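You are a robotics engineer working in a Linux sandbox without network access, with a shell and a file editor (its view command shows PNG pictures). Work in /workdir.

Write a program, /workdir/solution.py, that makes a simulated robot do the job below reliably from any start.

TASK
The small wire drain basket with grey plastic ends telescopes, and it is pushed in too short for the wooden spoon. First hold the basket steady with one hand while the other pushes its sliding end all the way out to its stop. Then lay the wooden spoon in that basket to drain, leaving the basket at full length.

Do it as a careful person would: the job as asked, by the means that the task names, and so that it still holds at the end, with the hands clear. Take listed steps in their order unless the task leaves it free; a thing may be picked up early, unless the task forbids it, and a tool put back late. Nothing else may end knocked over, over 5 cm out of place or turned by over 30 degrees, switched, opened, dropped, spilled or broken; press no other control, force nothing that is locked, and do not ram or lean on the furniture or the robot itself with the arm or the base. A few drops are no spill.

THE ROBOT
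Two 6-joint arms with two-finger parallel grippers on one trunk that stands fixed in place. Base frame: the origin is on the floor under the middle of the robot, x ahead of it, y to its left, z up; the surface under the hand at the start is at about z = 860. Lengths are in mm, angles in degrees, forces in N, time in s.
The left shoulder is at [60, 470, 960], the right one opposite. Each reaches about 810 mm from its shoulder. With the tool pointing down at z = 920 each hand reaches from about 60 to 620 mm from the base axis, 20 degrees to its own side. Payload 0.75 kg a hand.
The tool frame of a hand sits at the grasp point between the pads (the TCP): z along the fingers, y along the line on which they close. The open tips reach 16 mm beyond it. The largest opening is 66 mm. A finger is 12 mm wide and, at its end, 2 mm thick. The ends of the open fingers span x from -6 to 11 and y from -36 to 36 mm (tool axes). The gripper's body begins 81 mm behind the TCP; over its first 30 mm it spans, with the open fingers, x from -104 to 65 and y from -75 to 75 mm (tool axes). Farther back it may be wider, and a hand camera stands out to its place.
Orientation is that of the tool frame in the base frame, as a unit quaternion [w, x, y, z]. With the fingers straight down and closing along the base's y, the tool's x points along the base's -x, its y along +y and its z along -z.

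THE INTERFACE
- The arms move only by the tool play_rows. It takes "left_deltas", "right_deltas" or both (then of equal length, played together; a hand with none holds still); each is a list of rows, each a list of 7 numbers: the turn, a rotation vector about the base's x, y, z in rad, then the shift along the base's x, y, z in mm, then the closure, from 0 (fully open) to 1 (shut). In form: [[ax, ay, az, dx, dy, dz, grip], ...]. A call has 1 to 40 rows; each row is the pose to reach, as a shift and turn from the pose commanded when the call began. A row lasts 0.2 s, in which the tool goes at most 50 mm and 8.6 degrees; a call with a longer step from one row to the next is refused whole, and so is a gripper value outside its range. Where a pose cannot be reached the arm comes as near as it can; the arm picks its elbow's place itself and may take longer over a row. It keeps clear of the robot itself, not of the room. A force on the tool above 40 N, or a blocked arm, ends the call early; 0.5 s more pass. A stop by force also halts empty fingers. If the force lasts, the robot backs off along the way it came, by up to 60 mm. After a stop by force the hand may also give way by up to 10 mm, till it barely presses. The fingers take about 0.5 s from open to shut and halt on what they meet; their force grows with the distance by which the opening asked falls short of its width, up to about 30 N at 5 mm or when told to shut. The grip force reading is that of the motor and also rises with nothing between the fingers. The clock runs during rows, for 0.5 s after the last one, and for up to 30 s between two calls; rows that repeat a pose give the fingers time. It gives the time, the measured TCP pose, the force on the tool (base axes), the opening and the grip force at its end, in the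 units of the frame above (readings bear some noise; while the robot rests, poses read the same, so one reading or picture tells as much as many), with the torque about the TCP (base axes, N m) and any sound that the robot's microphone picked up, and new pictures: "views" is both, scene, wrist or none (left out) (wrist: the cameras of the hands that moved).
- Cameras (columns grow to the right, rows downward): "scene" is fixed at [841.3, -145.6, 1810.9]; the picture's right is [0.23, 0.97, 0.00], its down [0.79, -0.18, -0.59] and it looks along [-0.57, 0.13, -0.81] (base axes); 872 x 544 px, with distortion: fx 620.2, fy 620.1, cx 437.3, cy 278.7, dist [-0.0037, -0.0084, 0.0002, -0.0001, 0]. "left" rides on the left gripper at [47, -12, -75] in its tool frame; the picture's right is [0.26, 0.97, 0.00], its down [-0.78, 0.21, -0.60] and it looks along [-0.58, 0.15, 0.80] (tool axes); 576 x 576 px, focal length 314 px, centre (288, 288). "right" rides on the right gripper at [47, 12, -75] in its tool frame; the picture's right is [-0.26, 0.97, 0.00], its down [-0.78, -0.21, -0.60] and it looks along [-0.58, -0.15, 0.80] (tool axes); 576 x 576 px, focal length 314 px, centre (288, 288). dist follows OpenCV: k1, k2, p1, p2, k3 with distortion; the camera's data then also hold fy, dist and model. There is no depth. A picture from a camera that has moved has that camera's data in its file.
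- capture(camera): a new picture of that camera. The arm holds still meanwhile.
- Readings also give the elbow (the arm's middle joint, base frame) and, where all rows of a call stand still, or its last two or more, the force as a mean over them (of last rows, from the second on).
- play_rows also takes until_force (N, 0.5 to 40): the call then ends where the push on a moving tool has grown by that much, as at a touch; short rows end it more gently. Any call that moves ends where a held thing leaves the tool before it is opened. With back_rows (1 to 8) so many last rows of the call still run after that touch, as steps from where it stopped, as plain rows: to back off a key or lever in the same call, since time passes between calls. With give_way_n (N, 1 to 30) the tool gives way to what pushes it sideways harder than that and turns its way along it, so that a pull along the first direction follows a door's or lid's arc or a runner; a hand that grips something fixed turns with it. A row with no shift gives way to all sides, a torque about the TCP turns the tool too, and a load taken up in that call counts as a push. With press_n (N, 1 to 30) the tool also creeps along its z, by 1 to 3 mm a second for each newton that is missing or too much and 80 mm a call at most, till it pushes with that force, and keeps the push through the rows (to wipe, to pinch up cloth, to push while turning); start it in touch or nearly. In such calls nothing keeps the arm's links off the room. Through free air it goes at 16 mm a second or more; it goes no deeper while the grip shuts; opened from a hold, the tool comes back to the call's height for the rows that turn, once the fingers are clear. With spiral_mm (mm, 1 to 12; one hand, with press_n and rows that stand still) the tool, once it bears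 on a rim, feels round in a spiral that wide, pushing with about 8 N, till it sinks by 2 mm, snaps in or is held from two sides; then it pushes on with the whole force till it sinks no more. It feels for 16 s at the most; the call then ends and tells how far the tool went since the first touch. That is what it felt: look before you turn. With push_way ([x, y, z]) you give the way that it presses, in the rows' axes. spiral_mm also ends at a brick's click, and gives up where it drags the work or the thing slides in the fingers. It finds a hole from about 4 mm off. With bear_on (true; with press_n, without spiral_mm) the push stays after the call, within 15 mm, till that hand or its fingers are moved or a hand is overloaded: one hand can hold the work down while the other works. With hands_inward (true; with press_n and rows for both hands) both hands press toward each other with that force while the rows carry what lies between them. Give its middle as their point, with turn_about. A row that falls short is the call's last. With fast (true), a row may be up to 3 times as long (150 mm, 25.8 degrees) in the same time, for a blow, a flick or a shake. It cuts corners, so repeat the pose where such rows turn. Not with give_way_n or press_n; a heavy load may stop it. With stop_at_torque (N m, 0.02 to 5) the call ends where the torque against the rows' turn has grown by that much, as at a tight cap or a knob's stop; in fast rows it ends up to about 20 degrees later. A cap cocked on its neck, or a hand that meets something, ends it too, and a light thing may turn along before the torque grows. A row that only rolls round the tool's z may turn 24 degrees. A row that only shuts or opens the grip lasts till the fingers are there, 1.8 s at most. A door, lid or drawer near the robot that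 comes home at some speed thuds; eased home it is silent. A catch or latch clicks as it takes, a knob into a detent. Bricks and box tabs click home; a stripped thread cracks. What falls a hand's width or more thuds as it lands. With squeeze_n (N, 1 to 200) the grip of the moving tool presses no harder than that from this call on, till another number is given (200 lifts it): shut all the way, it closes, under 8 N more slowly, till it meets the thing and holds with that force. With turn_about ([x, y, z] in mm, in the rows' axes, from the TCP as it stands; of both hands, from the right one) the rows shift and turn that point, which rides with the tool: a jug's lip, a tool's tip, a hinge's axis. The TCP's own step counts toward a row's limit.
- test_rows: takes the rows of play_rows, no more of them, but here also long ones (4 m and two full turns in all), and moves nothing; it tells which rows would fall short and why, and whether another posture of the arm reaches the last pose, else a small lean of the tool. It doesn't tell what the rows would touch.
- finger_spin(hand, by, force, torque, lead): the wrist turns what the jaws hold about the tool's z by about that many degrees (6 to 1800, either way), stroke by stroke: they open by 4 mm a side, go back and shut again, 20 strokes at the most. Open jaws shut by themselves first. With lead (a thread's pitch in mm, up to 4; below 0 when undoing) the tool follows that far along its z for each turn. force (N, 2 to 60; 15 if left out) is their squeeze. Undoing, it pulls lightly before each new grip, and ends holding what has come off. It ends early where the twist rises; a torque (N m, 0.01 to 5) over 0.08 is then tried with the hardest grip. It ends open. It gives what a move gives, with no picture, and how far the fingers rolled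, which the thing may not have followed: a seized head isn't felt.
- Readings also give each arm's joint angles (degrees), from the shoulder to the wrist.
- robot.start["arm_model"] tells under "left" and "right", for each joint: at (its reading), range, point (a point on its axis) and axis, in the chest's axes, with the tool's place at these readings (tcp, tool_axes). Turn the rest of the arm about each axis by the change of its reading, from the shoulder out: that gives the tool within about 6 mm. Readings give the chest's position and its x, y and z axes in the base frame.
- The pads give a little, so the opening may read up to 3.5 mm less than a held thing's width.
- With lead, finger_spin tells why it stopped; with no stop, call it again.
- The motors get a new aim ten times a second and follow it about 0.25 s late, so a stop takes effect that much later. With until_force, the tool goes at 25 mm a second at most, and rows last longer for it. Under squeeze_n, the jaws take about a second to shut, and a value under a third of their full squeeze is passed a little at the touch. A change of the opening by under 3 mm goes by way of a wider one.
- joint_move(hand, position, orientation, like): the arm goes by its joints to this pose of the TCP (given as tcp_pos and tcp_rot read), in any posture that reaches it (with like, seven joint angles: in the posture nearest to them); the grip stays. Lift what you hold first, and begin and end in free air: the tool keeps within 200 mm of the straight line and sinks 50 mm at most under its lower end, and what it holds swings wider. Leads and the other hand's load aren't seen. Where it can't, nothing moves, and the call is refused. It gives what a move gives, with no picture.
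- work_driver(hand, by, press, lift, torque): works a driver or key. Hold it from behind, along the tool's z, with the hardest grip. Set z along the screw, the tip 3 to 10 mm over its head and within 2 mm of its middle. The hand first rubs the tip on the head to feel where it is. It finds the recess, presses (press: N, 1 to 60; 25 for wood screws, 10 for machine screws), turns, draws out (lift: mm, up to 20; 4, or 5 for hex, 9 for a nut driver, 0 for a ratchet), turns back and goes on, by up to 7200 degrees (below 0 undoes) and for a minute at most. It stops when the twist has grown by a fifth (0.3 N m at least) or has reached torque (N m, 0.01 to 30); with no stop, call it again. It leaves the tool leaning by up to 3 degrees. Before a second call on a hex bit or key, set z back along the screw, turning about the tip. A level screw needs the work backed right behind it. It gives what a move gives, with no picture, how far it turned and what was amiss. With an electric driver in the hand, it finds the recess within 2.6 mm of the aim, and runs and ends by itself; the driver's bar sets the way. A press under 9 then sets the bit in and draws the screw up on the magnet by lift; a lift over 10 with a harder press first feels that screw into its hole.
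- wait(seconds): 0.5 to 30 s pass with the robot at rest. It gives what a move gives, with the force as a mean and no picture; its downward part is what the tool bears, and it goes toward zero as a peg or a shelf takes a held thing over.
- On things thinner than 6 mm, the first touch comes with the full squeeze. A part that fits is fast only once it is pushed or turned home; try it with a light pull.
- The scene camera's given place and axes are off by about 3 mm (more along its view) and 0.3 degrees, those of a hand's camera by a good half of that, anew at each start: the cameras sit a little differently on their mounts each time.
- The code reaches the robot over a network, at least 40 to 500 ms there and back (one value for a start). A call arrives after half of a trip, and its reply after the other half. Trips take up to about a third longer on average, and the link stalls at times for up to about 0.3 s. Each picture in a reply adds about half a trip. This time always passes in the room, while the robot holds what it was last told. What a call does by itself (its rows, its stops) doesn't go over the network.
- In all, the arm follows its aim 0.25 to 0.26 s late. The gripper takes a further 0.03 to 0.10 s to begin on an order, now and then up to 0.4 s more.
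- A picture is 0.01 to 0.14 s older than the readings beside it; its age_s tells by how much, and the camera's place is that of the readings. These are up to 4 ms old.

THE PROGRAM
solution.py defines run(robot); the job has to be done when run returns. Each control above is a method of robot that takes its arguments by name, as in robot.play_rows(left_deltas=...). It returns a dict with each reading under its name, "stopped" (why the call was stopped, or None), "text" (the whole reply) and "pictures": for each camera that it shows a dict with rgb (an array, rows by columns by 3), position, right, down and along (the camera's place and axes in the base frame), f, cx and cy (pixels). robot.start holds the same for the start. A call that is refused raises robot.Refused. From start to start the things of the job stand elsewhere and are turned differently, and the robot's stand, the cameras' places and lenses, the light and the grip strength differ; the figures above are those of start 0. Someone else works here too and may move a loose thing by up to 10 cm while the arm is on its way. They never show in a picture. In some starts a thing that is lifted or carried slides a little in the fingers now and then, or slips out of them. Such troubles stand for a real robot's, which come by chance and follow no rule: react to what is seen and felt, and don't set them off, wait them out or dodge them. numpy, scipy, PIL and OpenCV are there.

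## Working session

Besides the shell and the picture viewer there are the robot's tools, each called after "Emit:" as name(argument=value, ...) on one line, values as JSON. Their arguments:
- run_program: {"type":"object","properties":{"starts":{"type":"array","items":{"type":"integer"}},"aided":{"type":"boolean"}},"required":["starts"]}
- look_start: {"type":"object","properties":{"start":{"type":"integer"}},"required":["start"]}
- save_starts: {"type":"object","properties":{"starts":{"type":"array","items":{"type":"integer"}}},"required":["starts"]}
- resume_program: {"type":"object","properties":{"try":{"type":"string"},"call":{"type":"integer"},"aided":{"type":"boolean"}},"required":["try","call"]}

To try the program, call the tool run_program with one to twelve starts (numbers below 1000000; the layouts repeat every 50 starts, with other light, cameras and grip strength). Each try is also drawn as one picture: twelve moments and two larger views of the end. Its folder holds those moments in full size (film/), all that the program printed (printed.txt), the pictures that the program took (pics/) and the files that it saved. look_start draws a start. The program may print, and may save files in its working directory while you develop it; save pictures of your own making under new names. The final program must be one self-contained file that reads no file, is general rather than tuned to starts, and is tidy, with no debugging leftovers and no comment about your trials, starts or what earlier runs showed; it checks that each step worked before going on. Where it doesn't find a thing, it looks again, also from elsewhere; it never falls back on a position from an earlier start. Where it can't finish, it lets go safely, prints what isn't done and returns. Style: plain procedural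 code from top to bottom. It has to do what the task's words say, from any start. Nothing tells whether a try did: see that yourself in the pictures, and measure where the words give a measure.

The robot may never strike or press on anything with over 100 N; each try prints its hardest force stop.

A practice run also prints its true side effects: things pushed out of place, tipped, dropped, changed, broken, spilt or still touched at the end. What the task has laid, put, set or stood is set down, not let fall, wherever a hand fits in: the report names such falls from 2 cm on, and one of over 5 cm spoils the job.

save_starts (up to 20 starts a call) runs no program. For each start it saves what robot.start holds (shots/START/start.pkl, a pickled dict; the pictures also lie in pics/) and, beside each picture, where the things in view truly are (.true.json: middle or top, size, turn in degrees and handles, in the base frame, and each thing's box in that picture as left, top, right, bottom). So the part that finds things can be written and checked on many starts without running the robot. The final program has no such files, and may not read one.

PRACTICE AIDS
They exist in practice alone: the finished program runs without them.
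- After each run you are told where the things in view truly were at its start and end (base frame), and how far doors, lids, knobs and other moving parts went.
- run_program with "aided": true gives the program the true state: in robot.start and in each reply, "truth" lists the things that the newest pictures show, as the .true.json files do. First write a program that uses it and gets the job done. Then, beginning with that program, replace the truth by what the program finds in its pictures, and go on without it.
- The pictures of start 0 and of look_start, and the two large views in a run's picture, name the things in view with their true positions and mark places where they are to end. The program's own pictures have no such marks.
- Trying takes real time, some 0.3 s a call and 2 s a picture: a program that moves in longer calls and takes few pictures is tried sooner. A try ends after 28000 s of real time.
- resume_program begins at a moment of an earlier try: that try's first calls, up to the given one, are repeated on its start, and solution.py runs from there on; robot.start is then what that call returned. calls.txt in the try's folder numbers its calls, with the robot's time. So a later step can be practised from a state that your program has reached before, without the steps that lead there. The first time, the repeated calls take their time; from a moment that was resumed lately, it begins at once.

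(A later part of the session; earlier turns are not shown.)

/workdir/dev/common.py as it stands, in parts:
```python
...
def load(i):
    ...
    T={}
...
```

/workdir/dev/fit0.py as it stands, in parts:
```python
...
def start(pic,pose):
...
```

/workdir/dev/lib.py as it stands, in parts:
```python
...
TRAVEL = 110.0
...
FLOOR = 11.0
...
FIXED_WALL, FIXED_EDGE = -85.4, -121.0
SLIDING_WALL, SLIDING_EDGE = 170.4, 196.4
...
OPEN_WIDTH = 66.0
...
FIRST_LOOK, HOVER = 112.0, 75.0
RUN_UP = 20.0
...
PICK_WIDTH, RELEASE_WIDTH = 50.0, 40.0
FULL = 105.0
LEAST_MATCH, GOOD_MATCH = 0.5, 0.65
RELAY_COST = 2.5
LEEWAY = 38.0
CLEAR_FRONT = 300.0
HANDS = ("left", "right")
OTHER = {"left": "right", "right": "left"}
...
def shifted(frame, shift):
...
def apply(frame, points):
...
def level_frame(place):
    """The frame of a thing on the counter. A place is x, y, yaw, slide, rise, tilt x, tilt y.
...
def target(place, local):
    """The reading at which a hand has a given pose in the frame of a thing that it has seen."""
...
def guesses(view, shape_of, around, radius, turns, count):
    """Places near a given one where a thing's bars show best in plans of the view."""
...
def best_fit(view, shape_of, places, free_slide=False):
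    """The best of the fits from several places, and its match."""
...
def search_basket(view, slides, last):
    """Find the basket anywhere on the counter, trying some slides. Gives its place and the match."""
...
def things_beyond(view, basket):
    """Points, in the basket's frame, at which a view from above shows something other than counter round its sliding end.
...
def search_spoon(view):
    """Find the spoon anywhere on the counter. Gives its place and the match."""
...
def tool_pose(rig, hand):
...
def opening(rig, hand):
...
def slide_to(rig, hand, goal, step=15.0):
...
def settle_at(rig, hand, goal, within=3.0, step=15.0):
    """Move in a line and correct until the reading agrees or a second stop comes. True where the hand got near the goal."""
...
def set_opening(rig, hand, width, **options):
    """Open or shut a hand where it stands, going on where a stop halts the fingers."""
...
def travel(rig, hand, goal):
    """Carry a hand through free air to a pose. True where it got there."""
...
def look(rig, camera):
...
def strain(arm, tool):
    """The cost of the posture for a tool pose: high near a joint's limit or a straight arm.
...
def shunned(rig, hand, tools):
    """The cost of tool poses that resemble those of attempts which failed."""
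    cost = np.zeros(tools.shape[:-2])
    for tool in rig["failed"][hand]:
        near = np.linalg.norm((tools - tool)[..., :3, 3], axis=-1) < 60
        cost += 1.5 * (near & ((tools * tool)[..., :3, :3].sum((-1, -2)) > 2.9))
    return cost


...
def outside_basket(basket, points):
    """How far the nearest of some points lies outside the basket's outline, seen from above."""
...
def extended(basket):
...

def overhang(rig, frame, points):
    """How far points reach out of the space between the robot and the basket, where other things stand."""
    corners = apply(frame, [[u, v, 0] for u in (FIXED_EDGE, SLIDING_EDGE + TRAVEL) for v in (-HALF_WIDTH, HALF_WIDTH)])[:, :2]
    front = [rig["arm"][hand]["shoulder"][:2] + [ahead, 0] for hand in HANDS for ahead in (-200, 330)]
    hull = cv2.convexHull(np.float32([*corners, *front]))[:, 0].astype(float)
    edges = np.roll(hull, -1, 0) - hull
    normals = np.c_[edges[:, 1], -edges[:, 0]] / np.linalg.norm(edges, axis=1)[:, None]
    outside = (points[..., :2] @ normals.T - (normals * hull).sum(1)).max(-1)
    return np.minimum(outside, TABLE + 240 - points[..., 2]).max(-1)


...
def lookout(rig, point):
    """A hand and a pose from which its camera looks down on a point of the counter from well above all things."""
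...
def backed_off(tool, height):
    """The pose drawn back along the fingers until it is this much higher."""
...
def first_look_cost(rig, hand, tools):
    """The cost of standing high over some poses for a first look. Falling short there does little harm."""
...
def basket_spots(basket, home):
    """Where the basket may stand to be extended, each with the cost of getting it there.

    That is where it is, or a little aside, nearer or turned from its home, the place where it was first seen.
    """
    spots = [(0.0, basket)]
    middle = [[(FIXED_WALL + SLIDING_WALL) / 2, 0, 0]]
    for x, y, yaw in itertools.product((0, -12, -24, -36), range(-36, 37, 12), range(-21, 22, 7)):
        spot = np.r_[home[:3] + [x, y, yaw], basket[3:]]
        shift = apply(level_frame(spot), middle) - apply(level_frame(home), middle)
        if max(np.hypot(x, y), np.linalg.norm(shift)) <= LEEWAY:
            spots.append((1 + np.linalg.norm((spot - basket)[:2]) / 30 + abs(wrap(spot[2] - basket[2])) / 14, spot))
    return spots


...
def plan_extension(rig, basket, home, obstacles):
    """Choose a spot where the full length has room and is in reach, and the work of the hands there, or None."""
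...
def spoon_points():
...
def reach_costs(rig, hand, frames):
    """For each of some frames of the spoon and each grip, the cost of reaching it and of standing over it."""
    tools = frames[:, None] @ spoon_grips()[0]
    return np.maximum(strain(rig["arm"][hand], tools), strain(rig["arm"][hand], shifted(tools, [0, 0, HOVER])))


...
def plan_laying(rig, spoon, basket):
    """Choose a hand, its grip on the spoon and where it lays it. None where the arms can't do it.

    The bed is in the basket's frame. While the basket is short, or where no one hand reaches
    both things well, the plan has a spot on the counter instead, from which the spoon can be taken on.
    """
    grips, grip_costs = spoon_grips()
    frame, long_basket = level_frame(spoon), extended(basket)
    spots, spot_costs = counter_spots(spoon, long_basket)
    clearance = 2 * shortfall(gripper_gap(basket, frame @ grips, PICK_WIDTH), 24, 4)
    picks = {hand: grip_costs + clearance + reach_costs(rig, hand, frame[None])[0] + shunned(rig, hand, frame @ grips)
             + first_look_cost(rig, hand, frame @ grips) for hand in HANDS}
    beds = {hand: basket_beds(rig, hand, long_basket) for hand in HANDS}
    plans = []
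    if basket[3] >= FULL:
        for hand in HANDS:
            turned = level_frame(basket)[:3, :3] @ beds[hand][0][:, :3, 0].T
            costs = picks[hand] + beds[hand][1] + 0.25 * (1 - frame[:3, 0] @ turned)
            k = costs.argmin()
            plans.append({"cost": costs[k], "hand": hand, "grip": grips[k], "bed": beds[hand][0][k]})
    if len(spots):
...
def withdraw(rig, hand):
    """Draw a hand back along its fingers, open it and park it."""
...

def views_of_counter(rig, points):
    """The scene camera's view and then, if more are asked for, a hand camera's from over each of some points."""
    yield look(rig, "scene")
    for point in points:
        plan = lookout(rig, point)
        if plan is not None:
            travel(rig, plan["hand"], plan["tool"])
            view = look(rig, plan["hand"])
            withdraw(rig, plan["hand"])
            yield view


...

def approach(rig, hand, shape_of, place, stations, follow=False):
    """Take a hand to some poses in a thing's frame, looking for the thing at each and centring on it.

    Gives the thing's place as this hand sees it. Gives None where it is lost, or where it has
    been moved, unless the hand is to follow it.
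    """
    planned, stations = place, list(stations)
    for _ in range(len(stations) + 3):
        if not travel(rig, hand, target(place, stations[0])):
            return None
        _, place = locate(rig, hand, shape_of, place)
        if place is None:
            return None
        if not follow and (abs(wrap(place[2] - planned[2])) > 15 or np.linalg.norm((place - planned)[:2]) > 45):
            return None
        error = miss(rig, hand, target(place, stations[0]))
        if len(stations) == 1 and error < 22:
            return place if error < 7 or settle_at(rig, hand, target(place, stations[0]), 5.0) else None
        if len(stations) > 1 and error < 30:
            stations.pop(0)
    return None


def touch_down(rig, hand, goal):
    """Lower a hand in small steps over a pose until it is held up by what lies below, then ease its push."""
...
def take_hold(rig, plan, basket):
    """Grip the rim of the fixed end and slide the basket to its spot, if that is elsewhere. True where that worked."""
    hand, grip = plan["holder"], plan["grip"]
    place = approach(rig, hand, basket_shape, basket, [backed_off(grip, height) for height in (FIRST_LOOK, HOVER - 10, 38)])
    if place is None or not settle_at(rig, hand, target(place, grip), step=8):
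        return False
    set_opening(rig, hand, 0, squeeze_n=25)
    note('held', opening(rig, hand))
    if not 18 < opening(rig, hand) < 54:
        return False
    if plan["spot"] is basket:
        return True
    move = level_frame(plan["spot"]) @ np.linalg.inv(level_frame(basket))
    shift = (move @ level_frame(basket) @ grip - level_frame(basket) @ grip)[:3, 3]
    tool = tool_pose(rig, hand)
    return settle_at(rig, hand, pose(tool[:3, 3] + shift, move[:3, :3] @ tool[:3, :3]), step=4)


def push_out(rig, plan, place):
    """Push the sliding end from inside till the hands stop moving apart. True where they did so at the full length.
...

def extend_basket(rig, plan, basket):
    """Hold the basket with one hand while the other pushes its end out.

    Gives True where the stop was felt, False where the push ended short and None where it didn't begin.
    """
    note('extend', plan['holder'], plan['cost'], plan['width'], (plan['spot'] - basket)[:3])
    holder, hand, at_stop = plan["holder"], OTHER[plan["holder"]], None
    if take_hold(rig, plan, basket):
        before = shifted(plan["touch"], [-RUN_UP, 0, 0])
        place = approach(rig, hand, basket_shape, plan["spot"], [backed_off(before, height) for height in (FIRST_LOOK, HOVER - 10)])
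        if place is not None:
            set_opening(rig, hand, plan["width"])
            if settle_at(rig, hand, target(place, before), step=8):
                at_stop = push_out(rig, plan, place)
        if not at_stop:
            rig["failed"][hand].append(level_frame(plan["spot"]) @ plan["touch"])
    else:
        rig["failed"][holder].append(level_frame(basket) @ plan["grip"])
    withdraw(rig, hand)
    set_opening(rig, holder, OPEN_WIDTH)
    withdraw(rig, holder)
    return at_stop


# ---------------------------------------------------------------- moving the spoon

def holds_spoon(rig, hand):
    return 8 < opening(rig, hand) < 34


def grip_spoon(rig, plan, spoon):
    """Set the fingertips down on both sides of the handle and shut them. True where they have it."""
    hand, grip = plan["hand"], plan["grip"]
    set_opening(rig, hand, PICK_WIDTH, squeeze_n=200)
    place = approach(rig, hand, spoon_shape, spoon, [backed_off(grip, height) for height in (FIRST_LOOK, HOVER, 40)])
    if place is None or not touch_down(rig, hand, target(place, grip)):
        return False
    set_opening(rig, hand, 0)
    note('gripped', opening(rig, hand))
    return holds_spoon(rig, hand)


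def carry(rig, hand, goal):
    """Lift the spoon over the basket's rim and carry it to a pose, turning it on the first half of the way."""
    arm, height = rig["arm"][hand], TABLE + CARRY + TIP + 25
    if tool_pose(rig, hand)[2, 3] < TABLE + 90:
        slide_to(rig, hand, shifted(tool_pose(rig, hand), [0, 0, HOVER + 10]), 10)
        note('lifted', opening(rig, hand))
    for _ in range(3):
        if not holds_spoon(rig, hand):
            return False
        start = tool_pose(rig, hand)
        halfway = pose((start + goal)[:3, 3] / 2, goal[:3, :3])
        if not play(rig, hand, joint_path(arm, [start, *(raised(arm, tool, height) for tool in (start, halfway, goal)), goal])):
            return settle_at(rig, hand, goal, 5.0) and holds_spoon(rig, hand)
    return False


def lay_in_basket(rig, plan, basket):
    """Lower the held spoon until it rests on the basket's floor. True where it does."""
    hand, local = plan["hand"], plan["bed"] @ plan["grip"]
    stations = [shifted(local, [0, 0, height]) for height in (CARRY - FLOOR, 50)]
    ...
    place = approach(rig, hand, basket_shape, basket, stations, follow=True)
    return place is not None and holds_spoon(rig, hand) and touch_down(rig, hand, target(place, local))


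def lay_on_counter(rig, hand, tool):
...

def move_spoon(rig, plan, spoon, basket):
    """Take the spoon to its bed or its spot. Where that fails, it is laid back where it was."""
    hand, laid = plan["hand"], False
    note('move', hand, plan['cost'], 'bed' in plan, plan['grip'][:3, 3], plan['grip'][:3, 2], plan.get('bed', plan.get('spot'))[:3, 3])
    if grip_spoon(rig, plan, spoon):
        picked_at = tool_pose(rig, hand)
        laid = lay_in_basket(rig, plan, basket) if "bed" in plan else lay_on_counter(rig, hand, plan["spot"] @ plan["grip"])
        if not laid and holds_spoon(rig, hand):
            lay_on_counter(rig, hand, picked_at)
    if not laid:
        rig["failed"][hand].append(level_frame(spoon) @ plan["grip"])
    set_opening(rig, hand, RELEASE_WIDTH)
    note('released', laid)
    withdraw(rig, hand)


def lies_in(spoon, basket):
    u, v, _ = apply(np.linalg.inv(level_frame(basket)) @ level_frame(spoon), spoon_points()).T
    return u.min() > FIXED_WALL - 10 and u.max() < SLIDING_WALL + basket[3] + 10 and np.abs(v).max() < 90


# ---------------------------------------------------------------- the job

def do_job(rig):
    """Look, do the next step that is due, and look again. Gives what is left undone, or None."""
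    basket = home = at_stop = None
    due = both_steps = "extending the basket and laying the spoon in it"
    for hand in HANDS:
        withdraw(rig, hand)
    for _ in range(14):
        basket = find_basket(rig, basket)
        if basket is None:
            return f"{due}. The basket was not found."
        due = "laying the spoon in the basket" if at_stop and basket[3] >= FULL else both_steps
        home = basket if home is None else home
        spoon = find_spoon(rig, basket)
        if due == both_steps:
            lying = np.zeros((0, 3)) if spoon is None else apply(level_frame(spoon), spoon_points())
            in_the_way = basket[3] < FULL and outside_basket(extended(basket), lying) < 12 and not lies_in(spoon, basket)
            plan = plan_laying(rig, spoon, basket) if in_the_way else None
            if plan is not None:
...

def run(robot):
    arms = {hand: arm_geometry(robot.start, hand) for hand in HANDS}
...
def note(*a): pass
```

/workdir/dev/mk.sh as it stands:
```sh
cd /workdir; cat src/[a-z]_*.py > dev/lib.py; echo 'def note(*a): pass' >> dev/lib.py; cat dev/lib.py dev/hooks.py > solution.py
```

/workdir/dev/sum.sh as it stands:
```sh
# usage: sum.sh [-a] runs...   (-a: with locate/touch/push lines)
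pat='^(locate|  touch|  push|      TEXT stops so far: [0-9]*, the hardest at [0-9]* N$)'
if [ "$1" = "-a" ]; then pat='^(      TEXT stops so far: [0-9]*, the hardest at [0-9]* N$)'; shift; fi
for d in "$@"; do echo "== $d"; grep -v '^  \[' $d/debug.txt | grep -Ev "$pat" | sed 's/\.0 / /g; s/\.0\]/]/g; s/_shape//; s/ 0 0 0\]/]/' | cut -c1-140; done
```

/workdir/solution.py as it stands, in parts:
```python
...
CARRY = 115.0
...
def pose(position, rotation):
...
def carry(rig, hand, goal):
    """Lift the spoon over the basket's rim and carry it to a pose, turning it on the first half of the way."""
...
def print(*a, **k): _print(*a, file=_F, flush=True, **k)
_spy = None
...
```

```bash
cd /workdir; python3 - <<'EOF'
def sub(f,a,b):
    s=open(f).read(); assert s.count(a)==1,(f,a,s.count(a)); open(f,'w').write(s.replace(a,b))
def between(f,a,b,new):
    s=open(f).read(); i=s.index(a); j=s.index(b,i); open(f,'w').write(s[:i]+new+s[j:])
F='src/f_job.py'
between(F,'def views_of_counter','def approach','''def view_from_above(rig, point):
    """A hand camera's view from over a point of the counter, or None where no arm can give one."""
    plan = lookout(rig, point)
    if plan is None:
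        return None
    travel(rig, plan["hand"], plan["tool"])
    view = look(rig, plan["hand"])
    withdraw(rig, plan["hand"])
    return view


def views_of_counter(rig, points):
    """The scene camera's view and then, while more are asked for, a hand camera's from over each of some points."""
    yield look(rig, "scene")
    for point in points:
        view = view_from_above(rig, point)
        if view is not None:
            yield view


def find_basket(rig, last):
    """The basket's place and slide, or None. The last place only tells which end is which."""
    for view in views_of_counter(rig, ([450, 150], [450, -100], [300, 50])):
        for slides in ([0.0] if last is None else [last[3]], [0.0, 55.0, TRAVEL]):
            place, match = search_basket(view, slides, last)
            note('find_basket', place, match)
            if match > LEAST_MATCH:
                return np.r_[place[:3], np.clip(place[3], 0, TRAVEL), 0, 0, 0]
    return None


def find_spoon(rig, basket):
    """The spoon's place, on the counter or in the basket, or None."""
    place, match = None, 0.0
    for view in views_of_counter(rig, (middle_of(basket), [300, -150], [300, 150])):
        found = search_spoon(view)
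        note('find_spoon', *found)
        if found[1] > match:
            place, match = found
        if match > GOOD_MATCH:
            break
    if match < LEAST_MATCH:
        return None
    return np.r_[place[:3], 0, FLOOR * lies_in(place, basket), 0, 0]


def locate(view, shape_of, place, free_slide=False):
    """Where a hand camera's view shows a thing that is expected at a place, or None.

    A faint match, as of a thing that is mostly hidden, counts only where it bears out the expected place.
    """
    if view is None:
        return None
    found, match = best_fit(view, shape_of, [place], free_slide)
    note('locate', 'h', shape_of.__name__, found, match)
    if match < GOOD_MATCH or np.linalg.norm((found - place)[:2]) > 20:
        nearby = guesses(view, shape_of, place, 130, np.arange(-40, 41, 5.0), 4)
        found, match = best_fit(view, shape_of, [place, *nearby], free_slide)
        note('  again', found, match)
    return found if match > (FAINT_MATCH if np.linalg.norm((found - place)[:2]) < 12 else LEAST_MATCH) else None


def measured_again(rig, basket):
    """The basket's place with the slide that a hand camera shows from above."""
    seen = locate(view_from_above(rig, middle_of(basket)), basket_shape, basket, free_slide=True)
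    return basket if seen is None else np.r_[basket[:3], np.clip(seen[3], 0, TRAVEL), basket[4:]]


def survey(rig, basket):
    """Look down on the counter beyond the sliding end. Gives points of the things that stand there."""
    view = view_from_above(rig, apply(level_frame(basket), [[SLIDING_EDGE + TRAVEL / 2, 0, 0]])[0])
    seen = locate(view, basket_shape, basket)
    points = np.zeros((0, 3)) if seen is None else apply(level_frame(basket), things_beyond(view, seen))
    return points[points[:, 0] > CLEAR_FRONT]


''')
sub(F,'''        _, place = locate(rig, hand, shape_of, place)
''','''        place = locate(look(rig, hand), shape_of, place)
''')
between(F,'def extend_basket','# ---------------------------------------------------------------- moving the spoon','''def extend_basket(rig, plan, basket):
    """Hold the basket with one hand while the other pushes its end out, or only shift it where that is the plan.

    Gives True where the stop was felt, False where the push ended short and None where it didn't begin.
    """
    note('extend', plan['holder'], plan['cost'], plan.get('width', 'sh'), (plan['spot'] - basket)[:3])
    holder, hand, at_stop = plan["holder"], OTHER[plan["holder"]], None
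    if not take_hold(rig, plan, basket):
        rig["failed"][holder].append((level_frame(basket) @ plan["grip"], FAILURE_COST))
    elif "touch" in plan:
        before = shifted(plan["touch"], [-RUN_UP, 0, 0])
        place = approach(rig, hand, basket_shape, plan["spot"], [backed_off(before, height) for height in (FIRST_LOOK, 65)])
        if place is not None:
            set_opening(rig, hand, plan["width"])
            if settle_at(rig, hand, target(place, before), step=8):
                at_stop = push_out(rig, plan, place)
        if not at_stop:
            rig["failed"][hand].append((level_frame(plan["spot"]) @ plan["touch"], FAILURE_COST))
    withdraw(rig, hand)
    set_opening(rig, holder, OPEN_WIDTH)
    withdraw(rig, holder)
    return at_stop


''')
sub(F,'(FIRST_LOOK, HOVER - 10, 38)','(FIRST_LOOK, 65, 38)')
sub(F,'''    """Set the fingertips down on both sides of the handle and shut them. True where they have it."""''',
'''    """Set the fingertips down on both sides of the handle and shut them. True where they have it.

    In the basket the tips may sink between the rods and shut on those, and are then raised a little.
    """''')
sub(F,'''    set_opening(rig, hand, 0)
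    note('gripped', opening(rig, hand))
''','''    set_opening(rig, hand, 0)
    for _ in range(3):
        if opening(rig, hand) > SPOON_WIDTHS[1]:
            note('rods', opening(rig, hand))
            set_opening(rig, hand, PICK_WIDTH)
            slide_to(rig, hand, shifted(tool_pose(rig, hand), [0, 0, 5]), 3)
            set_opening(rig, hand, 0)
    note('gripped', opening(rig, hand))
''')
sub(F,'''    return 8 < opening(rig, hand) < 34''','''    return SPOON_WIDTHS[0] < opening(rig, hand) < SPOON_WIDTHS[1]''')
sub(F,'''        slide_to(rig, hand, shifted(tool_pose(rig, hand), [0, 0, HOVER + 10]), 10)
        note('lifted', opening(rig, hand))
''','''        slide_to(rig, hand, shifted(tool_pose(rig, hand), [0, 0, HOVER + 10]), 10)
''')
sub(F,'''    return place is not None and holds_spoon(rig, hand) and touch_down(rig, hand, target(place, local))
''','''    return place is not None and holds_spoon(rig, hand) and touch_down(rig, hand, target(place, local)) and holds_spoon(rig, hand)
''')
between(F,'def move_spoon','def run(robot)','''def move_spoon(rig, plan, spoon, basket):
    """Take the spoon to its bed or its spot. True where it was set down there.

    It is lifted away from the counter's edge where there is room, in case it slips. If it is
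    still held when a step fails, it is laid back where it was.
    """
    hand, laid, blame = plan["hand"], False, FAILURE_COST
    note('move', hand, plan['cost'], 'bed' in plan, plan['grip'][:3, 3], plan['grip'][:3, 2], plan.get('bed', plan.get('spot'))[:3, 3])
    if grip_spoon(rig, plan, spoon):
        picked_at = tool_pose(rig, hand)
        inward = np.clip(outside_basket(basket, apply(level_frame(spoon), spoon_points())) - 35, 0, 20)
        slide_to(rig, hand, shifted(picked_at, [inward, 0, HOVER + 10]), 10)
        note('lifted', opening(rig, hand))
        laid = lay_in_basket(rig, plan, basket) if "bed" in plan else lay_on_counter(rig, hand, plan["spot"] @ plan["grip"])
        if not holds_spoon(rig, hand):
            blame = SLIP_COST
        elif not laid:
            lay_on_counter(rig, hand, picked_at)
    if not laid:
        rig["failed"][hand].append((level_frame(spoon) @ plan["grip"], blame))
    set_opening(rig, hand, RELEASE_WIDTH)
    note('released', laid)
    withdraw(rig, hand)
    return laid


# ---------------------------------------------------------------- the job

def work_at_length(rig, basket, spoon, home, blocked):
    """Clear the sliding end's way and extend the basket. Gives whether anything could be planned, and what the push felt."""
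    lying = np.zeros((0, 3))
    if spoon is not None and not lies_in(spoon, basket):
        lying = apply(level_frame(spoon), spoon_points())
    if basket[3] < FULL and outside_basket(extended(basket), lying) < 12:
        plan = plan_laying(rig, spoon, basket)
        if plan is not None:
            move_spoon(rig, plan, spoon, basket)
            return True, None
    obstacles = np.r_[survey(rig, basket), lying]
    if blocked:
        obstacles = np.r_[obstacles, apply(level_frame(basket), [[SLIDING_EDGE + basket[3], v, 0] for v in (-60, 0, 60)])]
    note('room', float(outside_basket(extended(basket), obstacles)))
    plan = plan_extension(rig, basket, home, obstacles)
    if plan is None:
        return False, None
    note('room then', float(outside_basket(extended(plan['spot']), obstacles)))
    return True, extend_basket(rig, plan, basket)


def do_job(rig):
    """Look, do the next step that is due, and look again. Gives what is left undone and why, or None."""
    basket = home = at_stop = None
    stops_felt, laid = 0, False
    due = both_steps = "extending the basket and laying the spoon in it"
    for hand in HANDS:
        withdraw(rig, hand)
    for _ in range(ROUNDS):
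        basket = find_basket(rig, basket)
        if basket is None:
            return f"{due}. The basket was not found."
        home = basket if home is None else home
        if stops_felt and basket[3] < FULL:
            basket = measured_again(rig, basket)
        if stops_felt and basket[3] >= FULL - 2 * (stops_felt - 1):
            due, basket = "laying the spoon in the basket", extended(basket)
        else:
            due = both_steps
        spoon = find_spoon(rig, basket)
        if due == both_steps:
            planned, at_stop = work_at_length(rig, basket, spoon, home, at_stop is not None and basket[3] < FULL)
            if not planned:
                return f"{due}. The basket is out of reach."
            if at_stop:
                stops_felt, basket = stops_felt + 1, extended(basket)
        elif spoon is None:
            return f"{due}. The spoon was not found."
        elif laid and lies_in(spoon, basket):
            return None
        else:
            plan = plan_laying(rig, spoon, basket)
            if plan is None:
                return f"{due}. The spoon lies where neither hand can take it."
            laid = move_spoon(rig, plan, spoon, basket) and "bed" in plan
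    return f"{due}. All attempts are used up."


''')
sub('src/d_plan.py','''    for tool in rig["failed"][hand]:''','''    for tool, blame in rig["failed"][hand]:''')
sub('src/d_plan.py','''cost += 1.5 * (near''','''cost += blame * (near''')
sub('src/d_plan.py','''def overhang(rig''','''def middle_of(basket):
    return apply(level_frame(basket), [[(FIXED_WALL + SLIDING_WALL + basket[3]) / 2, 0, 0]])[0]


def lies_in(spoon, basket):
    """Whether the spoon's middle is between the basket's walls."""
    return bool(outside_basket(basket, level_frame(spoon)[None, :3, 3]) < -10)


def overhang(rig''')
sub('src/d_plan.py','''    middle = [[(FIXED_WALL + SLIDING_WALL) / 2, 0, 0]]
''','')
sub('src/d_plan.py','''        shift = apply(level_frame(spot), middle) - apply(level_frame(home), middle)
''','''        shift = middle_of(np.r_[spot[:3], home[3:]]) - middle_of(home)
''')
sub('src/e_plan2.py','''    return np.maximum(strain(rig["arm"][hand], tools), strain(rig["arm"][hand], shifted(tools, [0, 0, HOVER])))
''','''    arm = rig["arm"][hand]
    return np.maximum(strain(arm, tools), strain(arm, shifted(tools, [0, 0, HOVER]))) + shunned(rig, hand, tools)
''')
sub('src/e_plan2.py','''    picks = {hand: grip_costs + clearance + reach_costs(rig, hand, frame[None])[0] + shunned(rig, hand, frame @ grips)
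             + first_look_cost(rig, hand, frame @ grips) for hand in HANDS}
''','''    picks = {hand: grip_costs + clearance + reach_costs(rig, hand, frame[None])[0] + first_look_cost(rig, hand, frame @ grips)
             for hand in HANDS}
''')
sub('src/a_head.py','''FULL = 105.0
LEAST_MATCH, GOOD_MATCH = 0.5, 0.65
RELAY_COST = 2.5
''','''SPOON_WIDTHS = (8.0, 32.0)
FULL = 107.0
FAINT_MATCH, LEAST_MATCH, GOOD_MATCH = 0.35, 0.5, 0.65
RELAY_COST, FAILURE_COST, SLIP_COST = 2.5, 1.5, 0.2
ROUNDS = 24
''')
EOF
sh dev/mk.sh; python3 -m pyflakes dev/lib.py 2>&1 | head; sed -n '/^def counter_spots/,/^def plan_laying/p' src/e_plan2.py
```

```text
python3.13: No module named pyflakes
def counter_spots(spoon, basket):
    """Frames on the free strip of counter before the basket where the spoon could change hands, and their costs."""
    x, y, yaw = np.array(list(itertools.product((0, 25, 50, 75), np.arange(-240, 241, 30), np.arange(-45, 46, 15)))).T
    spots = pose(np.stack([spoon[0] + x, y, np.full(len(x), TABLE)], -1), turn("z", spoon[2] + yaw))
    points = apply(spots, spoon_points())
    front = apply(level_frame(spoon), spoon_points())[:, 0].min()
    costs = (2 * shortfall(outside_basket(basket, points), 80, 25) + shortfall(points[..., 0].min(1), front + 20, front - 15)
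             + shortfall(points[..., 0].max(1), 400, 480) + ((y - spoon[1]) / 250) ** 2)
    return spots[costs < 100], costs[costs < 100]


def plan_laying(rig, spoon, basket):
```

```bash
cd /workdir; cat > dev/drop.py <<'EOF'

_lay = lay_in_basket; _dropped = []
def lay_in_basket(rig, plan, basket):
    if _dropped: return _lay(rig, plan, basket)
    _dropped.append(1)
    k = int(abs(_spy.start['pictures']['scene']['position'][0])) % 4
    off = [pose([0,0,0],np.eye(3)), pose([-75,0,0],np.eye(3)), pose([0,45,0],np.eye(3)), pose([70,0,0],np.eye(3))][k]
    hand = plan['hand']
    carry(rig, hand, target(basket, shifted(off @ plan['bed'] @ plan['grip'], [0,0,CARRY-FLOOR])))
    set_opening(rig, hand, 45); note('dropped', k)
    return False
_holds = holds_spoon
EOF
sh dev/mk.sh; cat dev/drop.py >> solution.py; python3 - <<'EOF'
import pickle
print([(i,int(abs(pickle.load(open(f'shots/{i}/start.pkl','rb'))['pictures']['scene']['position'][0]))%4) for i in (0,4,6,11,18,21,28,30,34,35,22,24)])
EOF
```

```text
[(0, 1), (4, 0), (6, 3), (11, 2), (18, 1), (21, 0), (28, 3), (30, 3), (34, 3), (35, 1), (22, 3), (24, 1)]
```

Emit:
run_program(starts=[0,4,11,22,34,21], aided=true)

```text
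start 0: the program ran to its end; ended at 224 s after 124 calls; force stops 0; side effects: wooden spoon was let fall 3 cm into its place; picture: runs/020_start0/film.png
truly, at the start (base frame, mm): drain basket middle [451.0, 157.0, 900.0], turned 104.0 degrees; drain basket sliding end middle [427.0, 253.0, 894.0], slid to -0.0 (shut 0.0, open 110.0); wooden spoon middle [246.0, -112.0, 869.0], turned -85.0 degrees; drain basket top [441.0, 198.0, 871.0], turned 104.0 degrees; small plate middle [547.0, -400.0, 876.0], turned -160.0 degrees; small plate middle [548.0, -400.0, 870.0], turned 180.0 degrees; slice of bread middle [580.0, 466.0, 873.0]; bread plate middle [580.0, 465.0, 870.0], turned 180.0 degrees
truly, at the end (base frame, mm): drain basket middle [371.0, 205.0, 900.0], turned 95.0 degrees; drain basket sliding end middle [354.0, 413.0, 894.0], slid to 109.7 (shut 0.0, open 110.0); wooden spoon middle [371.0, 308.0, 876.0], turned -78.0 degrees; drain basket top [368.0, 247.0, 871.0], turned 95.0 degrees; small plate middle [547.0, -400.0, 876.0], turned -160.0 degrees; small plate middle [548.0, -400.0, 870.0], turned 180.0 degrees; slice of bread middle [580.0, 466.0, 873.0]; bread plate middle [580.0, 465.0, 870.0], turned 180.0 degrees; dishcloth middle [534.0, 631.0, 863.0]
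truly, parts that move: drain basket sliding end slides from 0 (shut) to 110 (open) mm: -0 at the start, -0.2 to 110 on the way, 109.7 at the end; toaster lever slides from 0 (shut) to 76 (open) mm: -0 at the start, -0 to -0 on the way, -0 at the end; toaster cancel button slides from 0 (shut) to 2 (open) mm: -0 at the start, -0 to -0 on the way, -0 at the end; toaster browning dial turns from 0 (shut) to 250 (open) degrees: 100 at the start, 100 to 100 on the way, 100 at the end; tea drawer slides from 0 (shut) to 420 (open) mm: 0 at the start, 0 to 0 on the way, 0 at the end

start 4: the program ran to its end; ended at 270 s after 135 calls; force stops 0; side effects: wooden spoon was dropped, not set down; wooden spoon was let fall 9 cm into its place; picture: runs/020_start4/film.png
truly, at the start (base frame, mm): drain basket middle [465.0, 144.0, 900.0], turned -79.0 degrees; drain basket sliding end middle [484.0, 47.0, 894.0], slid to -0.0 (shut 0.0, open 110.0); wooden spoon middle [276.0, -114.0, 869.0], turned -90.0 degrees; drain basket top [473.0, 103.0, 871.0], turned -79.0 degrees; toaster browning dial middle [602.0, -60.0, 898.0], turned to 100.0 degrees (shut 0.0, open 250.0); toaster cancel button middle [605.0, 0.0, 898.0], slid to -0.0 (shut 0.0, open 2.0)
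truly, at the end (base frame, mm): drain basket middle [397.0, 221.0, 900.0], turned -76.0 degrees; drain basket sliding end middle [447.0, 18.0, 894.0], slid to 109.8 (shut 0.0, open 110.0); wooden spoon middle [413.0, 126.0, 877.0], turned -76.0 degrees; drain basket top [407.0, 179.0, 871.0], turned -76.0 degrees; small plate middle [547.0, -400.0, 876.0], turned -160.0 degrees; small plate middle [548.0, -400.0, 870.0], turned 180.0 degrees; bread plate middle [580.0, 465.0, 870.0], turned 180.0 degrees
truly, parts that move: drain basket sliding end slides from 0 (shut) to 110 (open) mm: -0 at the start, -0 to 110 on the way, 109.8 at the end; toaster browning dial turns from 0 (shut) to 250 (open) degrees: 100 at the start, 100 to 100 on the way, 100 at the end; toaster cancel button slides from 0 (shut) to 2 (open) mm: -0 at the start, -0 to -0 on the way, -0 at the end; toaster lever slides from 0 (shut) to 76 (open) mm: -0 at the start, -0 to -0 on the way, -0 at the end

start 11: the program ran to its end; ended at 212 s after 117 calls; force stops 0; side effects: none; picture: runs/020_start11/film.png
truly, at the start (base frame, mm): drain basket middle [526.0, 93.0, 900.0], turned 83.0 degrees; drain basket sliding end middle [539.0, 191.0, 894.0], slid to -0.0 (shut 0.0, open 110.0); wooden spoon middle [336.0, 8.0, 869.0], turned -86.0 degrees; drain basket top [532.0, 135.0, 871.0], turned 83.0 degrees; slice of bread middle [630.0, 516.0, 873.0]; bread plate middle [630.0, 515.0, 870.0], turned 180.0 degrees; dishcloth middle [584.0, 681.0, 863.0]; small plate middle [597.0, -350.0, 876.0], turned -160.0 degrees; small plate middle [598.0, -350.0, 870.0], turned 180.0 degrees
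truly, at the end (base frame, mm): drain basket middle [519.0, 103.0, 900.0], turned 84.0 degrees; drain basket sliding end middle [542.0, 311.0, 894.0], slid to 110.0 (shut 0.0, open 110.0); wooden spoon middle [523.0, 211.0, 876.0], turned -99.0 degrees; drain basket top [524.0, 145.0, 871.0], turned 84.0 degrees; small plate middle [597.0, -350.0, 876.0], turned -160.0 degrees; small plate middle [598.0, -350.0, 870.0], turned 180.0 degrees; slice of bread middle [630.0, 516.0, 873.0]; bread plate middle [630.0, 515.0, 870.0], turned 180.0 degrees; dishcloth middle [584.0, 681.0, 863.0]
truly, parts that move: drain basket sliding end slides from 0 (shut) to 110 (open) mm: -0 at the start, -0.9 to 110 on the way, 110 at the end; toaster lever slides from 0 (shut) to 76 (open) mm: -0 at the start, -0 to -0 on the way, -0 at the end; toaster cancel button slides from 0 (shut) to 2 (open) mm: -0 at the start, -0 to -0 on the way, -0 at the end; toaster browning dial turns from 0 (shut) to 250 (open) degrees: 100 at the start, 100 to 100 on the way, 100 at the end

start 22: the program ran to its end; ended at 715 s after 305 calls; force stops 0; side effects: none; picture: runs/020_start22/film.png
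truly, at the start (base frame, mm): drain basket middle [501.0, 263.0, 900.0], turned 17.0 degrees; drain basket sliding end middle [596.0, 292.0, 894.0], slid to -0.0 (shut 0.0, open 110.0); wooden spoon middle [291.0, -115.0, 869.0], turned -85.0 degrees; drain basket top [542.0, 275.0, 871.0], turned 17.0 degrees; small plate middle [597.0, -350.0, 876.0], turned -160.0 degrees; small plate middle [598.0, -350.0, 870.0], turned 180.0 degrees
truly, at the end (base frame, mm): drain basket middle [473.0, 253.0, 900.0], turned 17.0 degrees; drain basket sliding end middle [674.0, 313.0, 894.0], slid to 110.0 (shut 0.0, open 110.0); wooden spoon middle [570.0, 279.0, 878.0], turned 16.0 degrees; drain basket top [514.0, 265.0, 871.0], turned 17.0 degrees; slice of bread middle [630.0, 516.0, 873.0]; bread plate middle [630.0, 515.0, 870.0], turned 180.0 degrees; dishcloth middle [584.0, 681.0, 863.0]
truly, parts that move: drain basket sliding end slides from 0 (shut) to 110 (open) mm: -0 at the start, -0.1 to 110 on the way, 110 at the end; toaster lever slides from 0 (shut) to 76 (open) mm: -0 at the start, -0 to -0 on the way, -0 at the end; toaster cancel button slides from 0 (shut) to 2 (open) mm: -0 at the start, -0 to -0 on the way, -0 at the end; toaster browning dial turns from 0 (shut) to 250 (open) degrees: 100 at the start, 100 to 100 on the way, 100 at the end; tea drawer slides from 0 (shut) to 420 (open) mm: 0 at the start, 0 to 0 on the way, 0 at the end; cutlery drawer slides from 0 (shut) to 420 (open) mm: 0 at the start, 0 to 0 on the way, 0 at the end

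start 34: the program ran to its end; ended at 435 s after 157 calls; force stops 0; side effects: wooden spoon was let fall 3 cm into its place; picture: runs/020_start34/film.png
truly, at the start (base frame, mm): drain basket middle [449.0, 144.0, 900.0], turned -90.0 degrees; drain basket sliding end middle [449.0, 45.0, 894.0], slid to -0.0 (shut 0.0, open 110.0); wooden spoon middle [256.0, -134.0, 869.0], turned -77.0 degrees; drain basket top [449.0, 102.0, 871.0], turned -90.0 degrees; toaster browning dial middle [602.0, -60.0, 898.0], turned to 100.0 degrees (shut 0.0, open 250.0); toaster cancel button middle [605.0, 0.0, 898.0], slid to -0.0 (shut 0.0, open 2.0)
truly, at the end (base frame, mm): drain basket middle [379.0, 200.0, 900.0], turned -85.0 degrees; drain basket sliding end middle [398.0, -8.0, 894.0], slid to 110.0 (shut 0.0, open 110.0); wooden spoon middle [384.0, 106.0, 877.0], turned -86.0 degrees; drain basket top [383.0, 158.0, 871.0], turned -85.0 degrees; slice of bread middle [580.0, 466.0, 873.0]; bread plate middle [580.0, 465.0, 870.0], turned 180.0 degrees; dishcloth middle [534.0, 630.0, 863.0]
truly, parts that move: drain basket sliding end slides from 0 (shut) to 110 (open) mm: -0 at the start, -0 to 110 on the way, 110 at the end; toaster browning dial turns from 0 (shut) to 250 (open) degrees: 100 at the start, 100 to 100 on the way, 100 at the end; toaster cancel button slides from 0 (shut) to 2 (open) mm: -0 at the start, -0 to -0 on the way, -0 at the end; toaster lever slides from 0 (shut) to 76 (open) mm: -0 at the start, -0 to -0 on the way, -0 at the end; tea drawer slides from 0 (shut) to 420 (open) mm: 0 at the start, 0 to 0 on the way, 0 at the end

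start 21: the program ran to its end; ended at 207 s after 117 calls; force stops 0; side effects: wooden spoon was dropped, not set down; wooden spoon was let fall 9 cm into its place; picture: runs/020_start21/film.png
truly, at the start (base frame, mm): drain basket middle [460.0, 31.0, 900.0], turned 103.0 degrees; drain basket sliding end middle [438.0, 127.0, 894.0], slid to -0.0 (shut 0.0, open 110.0); wooden spoon middle [267.0, -91.0, 869.0], turned -94.0 degrees; drain basket top [451.0, 72.0, 871.0], turned 103.0 degrees; toaster browning dial middle [602.0, -10.0, 898.0], turned to 100.0 degrees (shut 0.0, open 250.0); toaster cancel button middle [605.0, 50.0, 898.0], slid to -0.0 (shut 0.0, open 2.0); slice of bread middle [580.0, 516.0, 873.0]; bread plate middle [580.0, 515.0, 870.0], turned 180.0 degrees; rice jar lid middle [735.0, 175.0, 1002.0], turned 180.0 degrees
truly, at the end (base frame, mm): drain basket middle [453.0, 36.0, 900.0], turned 103.0 degrees; drain basket sliding end middle [405.0, 240.0, 894.0], slid to 110.0 (shut 0.0, open 110.0); wooden spoon middle [438.0, 135.0, 876.0], turned -69.0 degrees; drain basket top [443.0, 78.0, 871.0], turned 103.0 degrees; small plate middle [547.0, -350.0, 876.0], turned -160.0 degrees; small plate middle [548.0, -350.0, 870.0], turned 180.0 degrees; slice of bread middle [580.0, 516.0, 873.0]; bread plate middle [580.0, 515.0, 870.0], turned 180.0 degrees
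truly, parts that move: drain basket sliding end slides from 0 (shut) to 110 (open) mm: -0 at the start, -0 to 110 on the way, 110 at the end; toaster browning dial turns from 0 (shut) to 250 (open) degrees: 100 at the start, 100 to 100 on the way, 100 at the end; toaster cancel button slides from 0 (shut) to 2 (open) mm: -0 at the start, -0 to -0 on the way, -0 at the end; toaster lever slides from 0 (shut) to 76 (open) mm: -0 at the start, -0 to -0 on the way, -0 at the end; tea drawer slides from 0 (shut) to 420 (open) mm: 0 at the start, 0 to 0 on the way, 0 at the end; cutlery drawer slides from 0 (shut) to 420 (open) mm: 0 at the start, 0 to 0 on the way, 0 at the end
```

```bash
cd /workdir; python3 dev/brief.py 020; for s in 0 4 21 34; do sh dev/sum.sh -a runs/020_start$s | sed -n '/dropped/,$p' | grep -v "^find_basket" | cut -c1-130; done
```

```text
0: fb0/0.93 fs0.95 r9 r9 EXT r c2.3 w0 [0 0 0] h31 bk5 fb109/0.90 fs0.95 MV l c0.8 bed g16 l16 relF S373,226,913,-86,19 fb109/0.78 fs0.40 fs0.92 MV l c0.1 bed lo0.64 ag0.65 g8. l8. relT S371,308,876,-78,2 fb109/0.84 fs0.88 Done.
4: fb-0/0.94 fs0.94 r9 r9 EXT l c1.7 w66 [0 0 0] lo0.15 ag0.90 fb-0/0.95 fs0.94 r37 r37 EXT l c1.3 w66 [0 0 0] h31 bk3 fb110/0.93 fs0.94 MV l c1.7 bed g16 l16 relF S415,121,877,-75,2 fb109/0.87 fs0.92 MV l c0.1 bed g16 l16 relT S413,126,877,-76,1 fb109/0.88 fs0.91 Done.
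11: fb-0/0.87 fs0.96 r14 r14 EXT r c2.0 w0 [0 0 0] h29 bk6 fb109/0.88 fs0.96 MV l c0.6 bed g16 l0. relF S352,14,869,-87,0 fb109/0.87 fs0.96 MV l c1.1 bed g16 l16 lo0.57 ag0.57 relT S523,211,876,-99,1 fb109/0.84 fs0.90 Done.
21: fb0/0.83 fs0.96 r59 r59 EXT r c0.5 w0 [0 0 0] h32 bk4 fb111/0.83 fs0.96 MV l c0.8 bed g16 l16 relF S445,135,876,-69,2 fb112/0.80 fs0.90 MV l c0.4 bed g16 l16 relT S438,135,876,-69,2 fb111/0.80 fs0.90 Done.
22: fb0/0.89 fs0.95 r17 r18 EXT l c11.4 wsh [-36 -12 0] h31 fb0/0.90 fs0.95 r5 r5 EXT r c9.2 w26 [0 0 0] h28 bk6 fb110/0.75 fs0.95 MV l c1.3 bed g16 l16 relF S638,305,913,20,19 fb110/0.65 fs0.75 MV l c5.8 bed ag0.88 g13 l13 lo0.25 ag0.48 relF S635,311,912,32,19 fb110/0.65 fs0.67 MV l c7.6 bed ag0.93 relF S634,311,912,32,19 fb110/0.65 fs0.68 MV l c7.6 bed ag0.95 relF S634,311,912,32,19 fb110/0.66 fs0.68 MV l c9.0 bed relF S634,311,912,32,19 fb110/0.65 fs0.67 MV l c9.1 bed ag0.95 relF S634,311,912,32,19 fb110/0.65 fs0.68 MV l c10.5 bed lo0.17 ag0.84 relF S634,311,912,32,19 fb110/0.65 fs0.68 MV l c10.6 bed ag0.95 relF S634,311,912,32,19 fb110/0.65 fs0.68 MV l c12.1 bed ag0.93 relF S634,311,912,32,19 fb110/0.65 fs0.68 MV l c12.2 bed ag0.94 g12 l12 lo0.41 ag0.42 relF S617,304,879,34,2 fb110/0.69 fs0.96 MV l c0.8 bed ag0.94 g16 l16 relT S570,279,878,16,3 fb110/0.71 fs0.96 Done.
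34: fb-3/0.80 fs0.90 ag0.92 r61 r61 EXT l c0.8 w66 [0 0 0] ag0.90 lo0.13 ag0.84 fb-3/0.80 fs0.90 ag0.92 r61 r61 EXT l c0.8 w66 [0 0 0] ag0.90 h31 ag0.91 bk4 fb107/0.80 ag0.91 fs0.90 MV l c2.5 bed g16 l16 relF S413,17,914,-82,20 fb106/0.73 ag0.83 fs0.21 fs0.92 MV l c0.3 bed lo0.54 ag0.55 lo0.34 ag0.35 g10 l10 ag0.84 relT S384,106,877,-86,1 fb106/0.76 fs0.69 Done.
dropped 1  | B376,205,93,110 S373,226,913,-86,19
released False 
find_spoon [352.8 228.8 -97.5 0] 0.40 
find_spoon [367.9 238.6 -82.3 0 6.3 -1.7 -1.9] 0.92 
move left 0.06 True [-20 0 16] [0 0 -1] [97.5 -12 11] 
locate h spoon [376.2 233.2 -83.4 0 13.3 -2.4 -1.5] 0.88 
locate h spoon [377.9 232.1 -83.9 0 13.7 -3.8 -1.5] 0.83 
locate h spoon [381.2 229.1 -83 0 15.7 -5.1 -1.7] 0.64 
  again [382 229.2 -83.1 0 15.8 -5.5 -0.7] 0.65 
  touch [0.4 -0.3 13.2] [1.9 -2.7 6.5] 
  touch [0.6 0.2 9.1] [0.8 -2.6 6.1] 
  touch [0.1 0.7 5] [1.4 -1.1 6.2] 
  touch [-0.5 -1.3 0.7] [2 -1.9 6.5] 
  touch [-0 0.7 -3.5] [1.3 -1.8 6.3] 
  touch [0.8 0.4 -7.5] [2.7 -0.8 7.9] 
  touch [-0.3 -0.4 -11] [2.4 -1.1 5.6]  | B377,205,93,110 S373,226,913,-86,19
  touch [-0.4 -0.8 -14.5] [1.6 -1.7 10.7] 
  touch [-0.3 -0.8 -14.6] [-1.2 -0.7 16.6] 
gripped 8.50  | B379,205,94,110 S374,229,913,-83,19
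lifted 8.40  | B379,206,94,110 S375,231,996,-83,19
locate h basket [378.5 212.9 94.5 110 -2.6 -0.5 0.8] 0.84  | B379,206,94,110 S378,303,1025,-81,13
locate h basket [377.9 214.8 94.6 110 -6.7 -4.2 -0.5] 0.72  | B379,206,94,110 S378,309,967,-80,14
  touch [0.3 0.8 12.7] [1.9 -1 7.1]  | B379,206,94,110 S377,314,928,-80,18
  touch [0.1 -0.8 8.2] [2 0.8 6]  | B379,206,94,110 S376,312,924,-80,18
  touch [-0.5 -0.5 5.9] [2.7 -0.2 9.3]  | B379,206,94,110 S376,313,921,-80,18
  touch [-0.4 -0.5 5.9] [-3.6 -1.2 18.2]  | B379,206,94,110 S375,313,921,-80,18
released True  | B371,205,95,110 S371,308,876,-78,2
find_spoon [370.9 313.7 -78.4 0] 0.88 
Done.
dropped 0  | B399,221,-76,110 S415,121,877,-75,2
released False 
find_spoon [414.5 120.7 -75 0] 0.92 
move left 0.06 True [-20 0 16] [0 0 -1] [97.5 0 11] 
locate h spoon [422.4 118.1 -77.2 0 11.1 1.8 0.1] 0.96 
locate h spoon [420.1 119.9 -77.4 0 8.7 0.9 -0.3] 0.96 
locate h spoon [418.7 118.8 -77.8 0 8.4 1.2 -0.2] 0.94 
  touch [-0.4 -0.4 12.8] [3.6 -2.4 6.3] 
  touch [-0.4 -0.3 8.5] [4.4 -3.8 7.1] 
  touch [-0.6 -0.2 5.6] [3 -3 6.5] 
  touch [-0.4 -0.1 2.2] [4.1 -4.9 8.6] 
  touch [-0.1 -0.1 2] [-3.9 3.3 10.4] 
gripped 16.20  | B397,221,-76,110 S416,121,877,-77,2
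lifted 16.10  | B397,221,-76,110 S416,121,960,-77,2
locate h basket [398.8 221.8 -78 110 0.5 -0.4 -2.3] 0.87  | B397,221,-76,110 S418,126,982,-76,2
locate h basket [395.4 219.8 -77.9 110 -0.3 -0.5 -4.4] 0.78  | B397,221,-76,110 S417,128,928,-77,1
  touch [-0.8 0.4 13] [-2.1 1.9 2.5]  | B397,221,-76,110 S413,126,891,-76,3
  touch [-0.6 0.3 8.3] [-1.2 1.4 4.8]  | B397,221,-76,110 S413,126,886,-76,3
  touch [0.8 -0.6 4.1] [1.1 -1.1 5.8]  | B397,221,-76,110 S415,126,882,-76,3
  touch [1.3 -0.8 2.2] [5 -5.3 7.5]  | B397,221,-76,110 S415,125,880,-76,2
  touch [1.2 -0.7 0.6] [5.1 -5.1 11.9]  | B397,221,-76,110 S415,125,878,-75,2
released True  | B397,221,-76,110 S413,126,877,-76,1
find_spoon [412.8 126 -75.6 0] 0.91 
Done.
dropped 0  | B457,39,103,110 S445,135,876,-69,2
released False 
find_spoon [459.4 130.6 -68.5 0] 0.90 
move left 0.40 True [-20 0 16] [0 0 -1] [97.5 -12 11] 
locate h spoon [452.9 137.2 -68.6 0 5.7 -2 -0.3] 0.98 
locate h spoon [451.1 135.7 -68.8 0 5.9 -1.6 -0.6] 0.97 
locate h spoon [449.9 134.9 -68.9 0 5.8 -1.5 -1] 0.97 
  touch [0.1 0.5 12.5] [3 -1.7 6.8] 
  touch [-0.4 0.2 7.9] [2.5 -0.3 5.2] 
  touch [-0.1 0.1 5.1] [0.6 -0.7 9.5] 
  touch [0.9 -0.4 4.8] [7.1 -6.4 17.8]  | B458,38,103,110 S445,134,876,-69,2
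gripped 16.30  | B458,38,103,110 S448,136,878,-68,1
lifted 16.30  | B458,38,103,110 S447,137,957,-69,1
locate h basket [459.7 37.8 103.6 110 -4.1 -1.6 -2.1] 0.87  | B458,38,103,110 S450,131,983,-71,1
locate h basket [456.7 39.2 103.9 110 -5.9 -4.7 -5] 0.79  | B458,38,103,110 S445,137,922,-70,2
  touch [0.3 0.5 14.5] [5.1 -3.9 5.2]  | B458,38,103,110 S444,138,888,-70,6
  touch [-0.4 -0.4 11.7] [-1 0.3 4.8]  | B458,38,103,110 S443,137,885,-70,6
  touch [1.3 0.1 9.5] [-1.6 1.3 5.3]  | B458,38,103,110 S444,138,883,-70,6
  touch [-0.2 -0.3 7.1] [2.7 -3 6.9]  | B458,38,103,110 S443,137,880,-70,4
  touch [0.1 -0.4 5.9] [8.2 -6.5 16.6]  | B458,38,103,110 S443,137,878,-70,3
released True  | B453,36,103,110 S438,135,876,-69,2
find_spoon [452.2 130.7 -68.7 0] 0.90 
Done.
dropped 3  | B400,200,-84,110 S413,17,914,-82,20
released False 
locate h basket [400 200.3 -87.7 109.7 0.7 -2.1 0.3] 0.83 
  again [400 200.3 -87.7 109.7 0.7 -2.1 0.3] 0.83 
find_spoon [434.2 35.1 -70.9 0] 0.21 
find_spoon [403.6 20.7 -88.4 0 11.3 -3.8 0.8] 0.92 
move left 0.34 True [-23.3 0 17.1] [0.2 0 -1] [97.5 0 11] 
locate h spoon [409 20.9 -86.4 0 5.7 -5.1 0.6] 0.71 
locate h spoon [410.6 20.1 -86.5 0 7.5 -5.9 0.8] 0.54 
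  again [410.6 20.3 -86.5 0 7.8 -6.1 0.8] 0.55 
locate h spoon [410.6 20.5 -87 0 7 -6.2 1.6] 0.34 
  again [411.6 23.4 -86 0 13.1 -9.9 1] 0.35 
  touch [-0.2 -0.8 12] [3.1 -4 7.3] 
  touch [-0 0.5 7.9] [3.7 -4.1 6.9] 
  touch [0.9 0.2 3.1] [4.2 -2.3 5.9] 
  touch [1.3 0.1 0.3] [4.6 -2.5 8] 
  touch [2 -0.7 0] [8.7 -4.9 11.8] 
gripped 10.30  | B390,200,-85,110 S407,32,912,-84,19
lifted 10.30  | B390,200,-85,110 S406,33,992,-83,19
locate h basket [391.5 199.1 -87.4 110 -1 -2 0.9] 0.84  | B390,200,-85,110 S408,88,1016,-82,10
  again [390.7 199 -87.5 110 -0.7 -2 0.4] 0.84 
locate h basket [390.8 199.2 -86.8 110 -0 -2.5 0.8] 0.81  | B390,200,-85,110 S391,110,964,-86,12
  touch [-0 0.1 11.4] [2 -0.6 5.4]  | B390,200,-85,110 S392,111,925,-85,13
  touch [0.7 0.4 7.4] [1.6 -0.7 6.3]  | B390,200,-85,110 S393,111,921,-85,12
  touch [0.7 -0 3.8] [3.5 -2 5.9]  | B390,200,-85,110 S393,110,918,-85,12
  touch [-0.2 -1.6 1.7] [9.6 -7.3 15]  | B390,200,-85,110 S391,109,916,-85,13
  touch [-0.1 -1.5 1.6] [-2.4 1.4 12.3]  | B390,199,-85,110 S391,110,916,-85,13
released True  | B379,200,-85,110 S384,106,877,-86,1
locate h basket [381.3 196.6 -88.5 109.5 -3 -1.1 0.9] 0.89 
find_spoon [389 105.3 -86.3 0] 0.69 
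Done.
```

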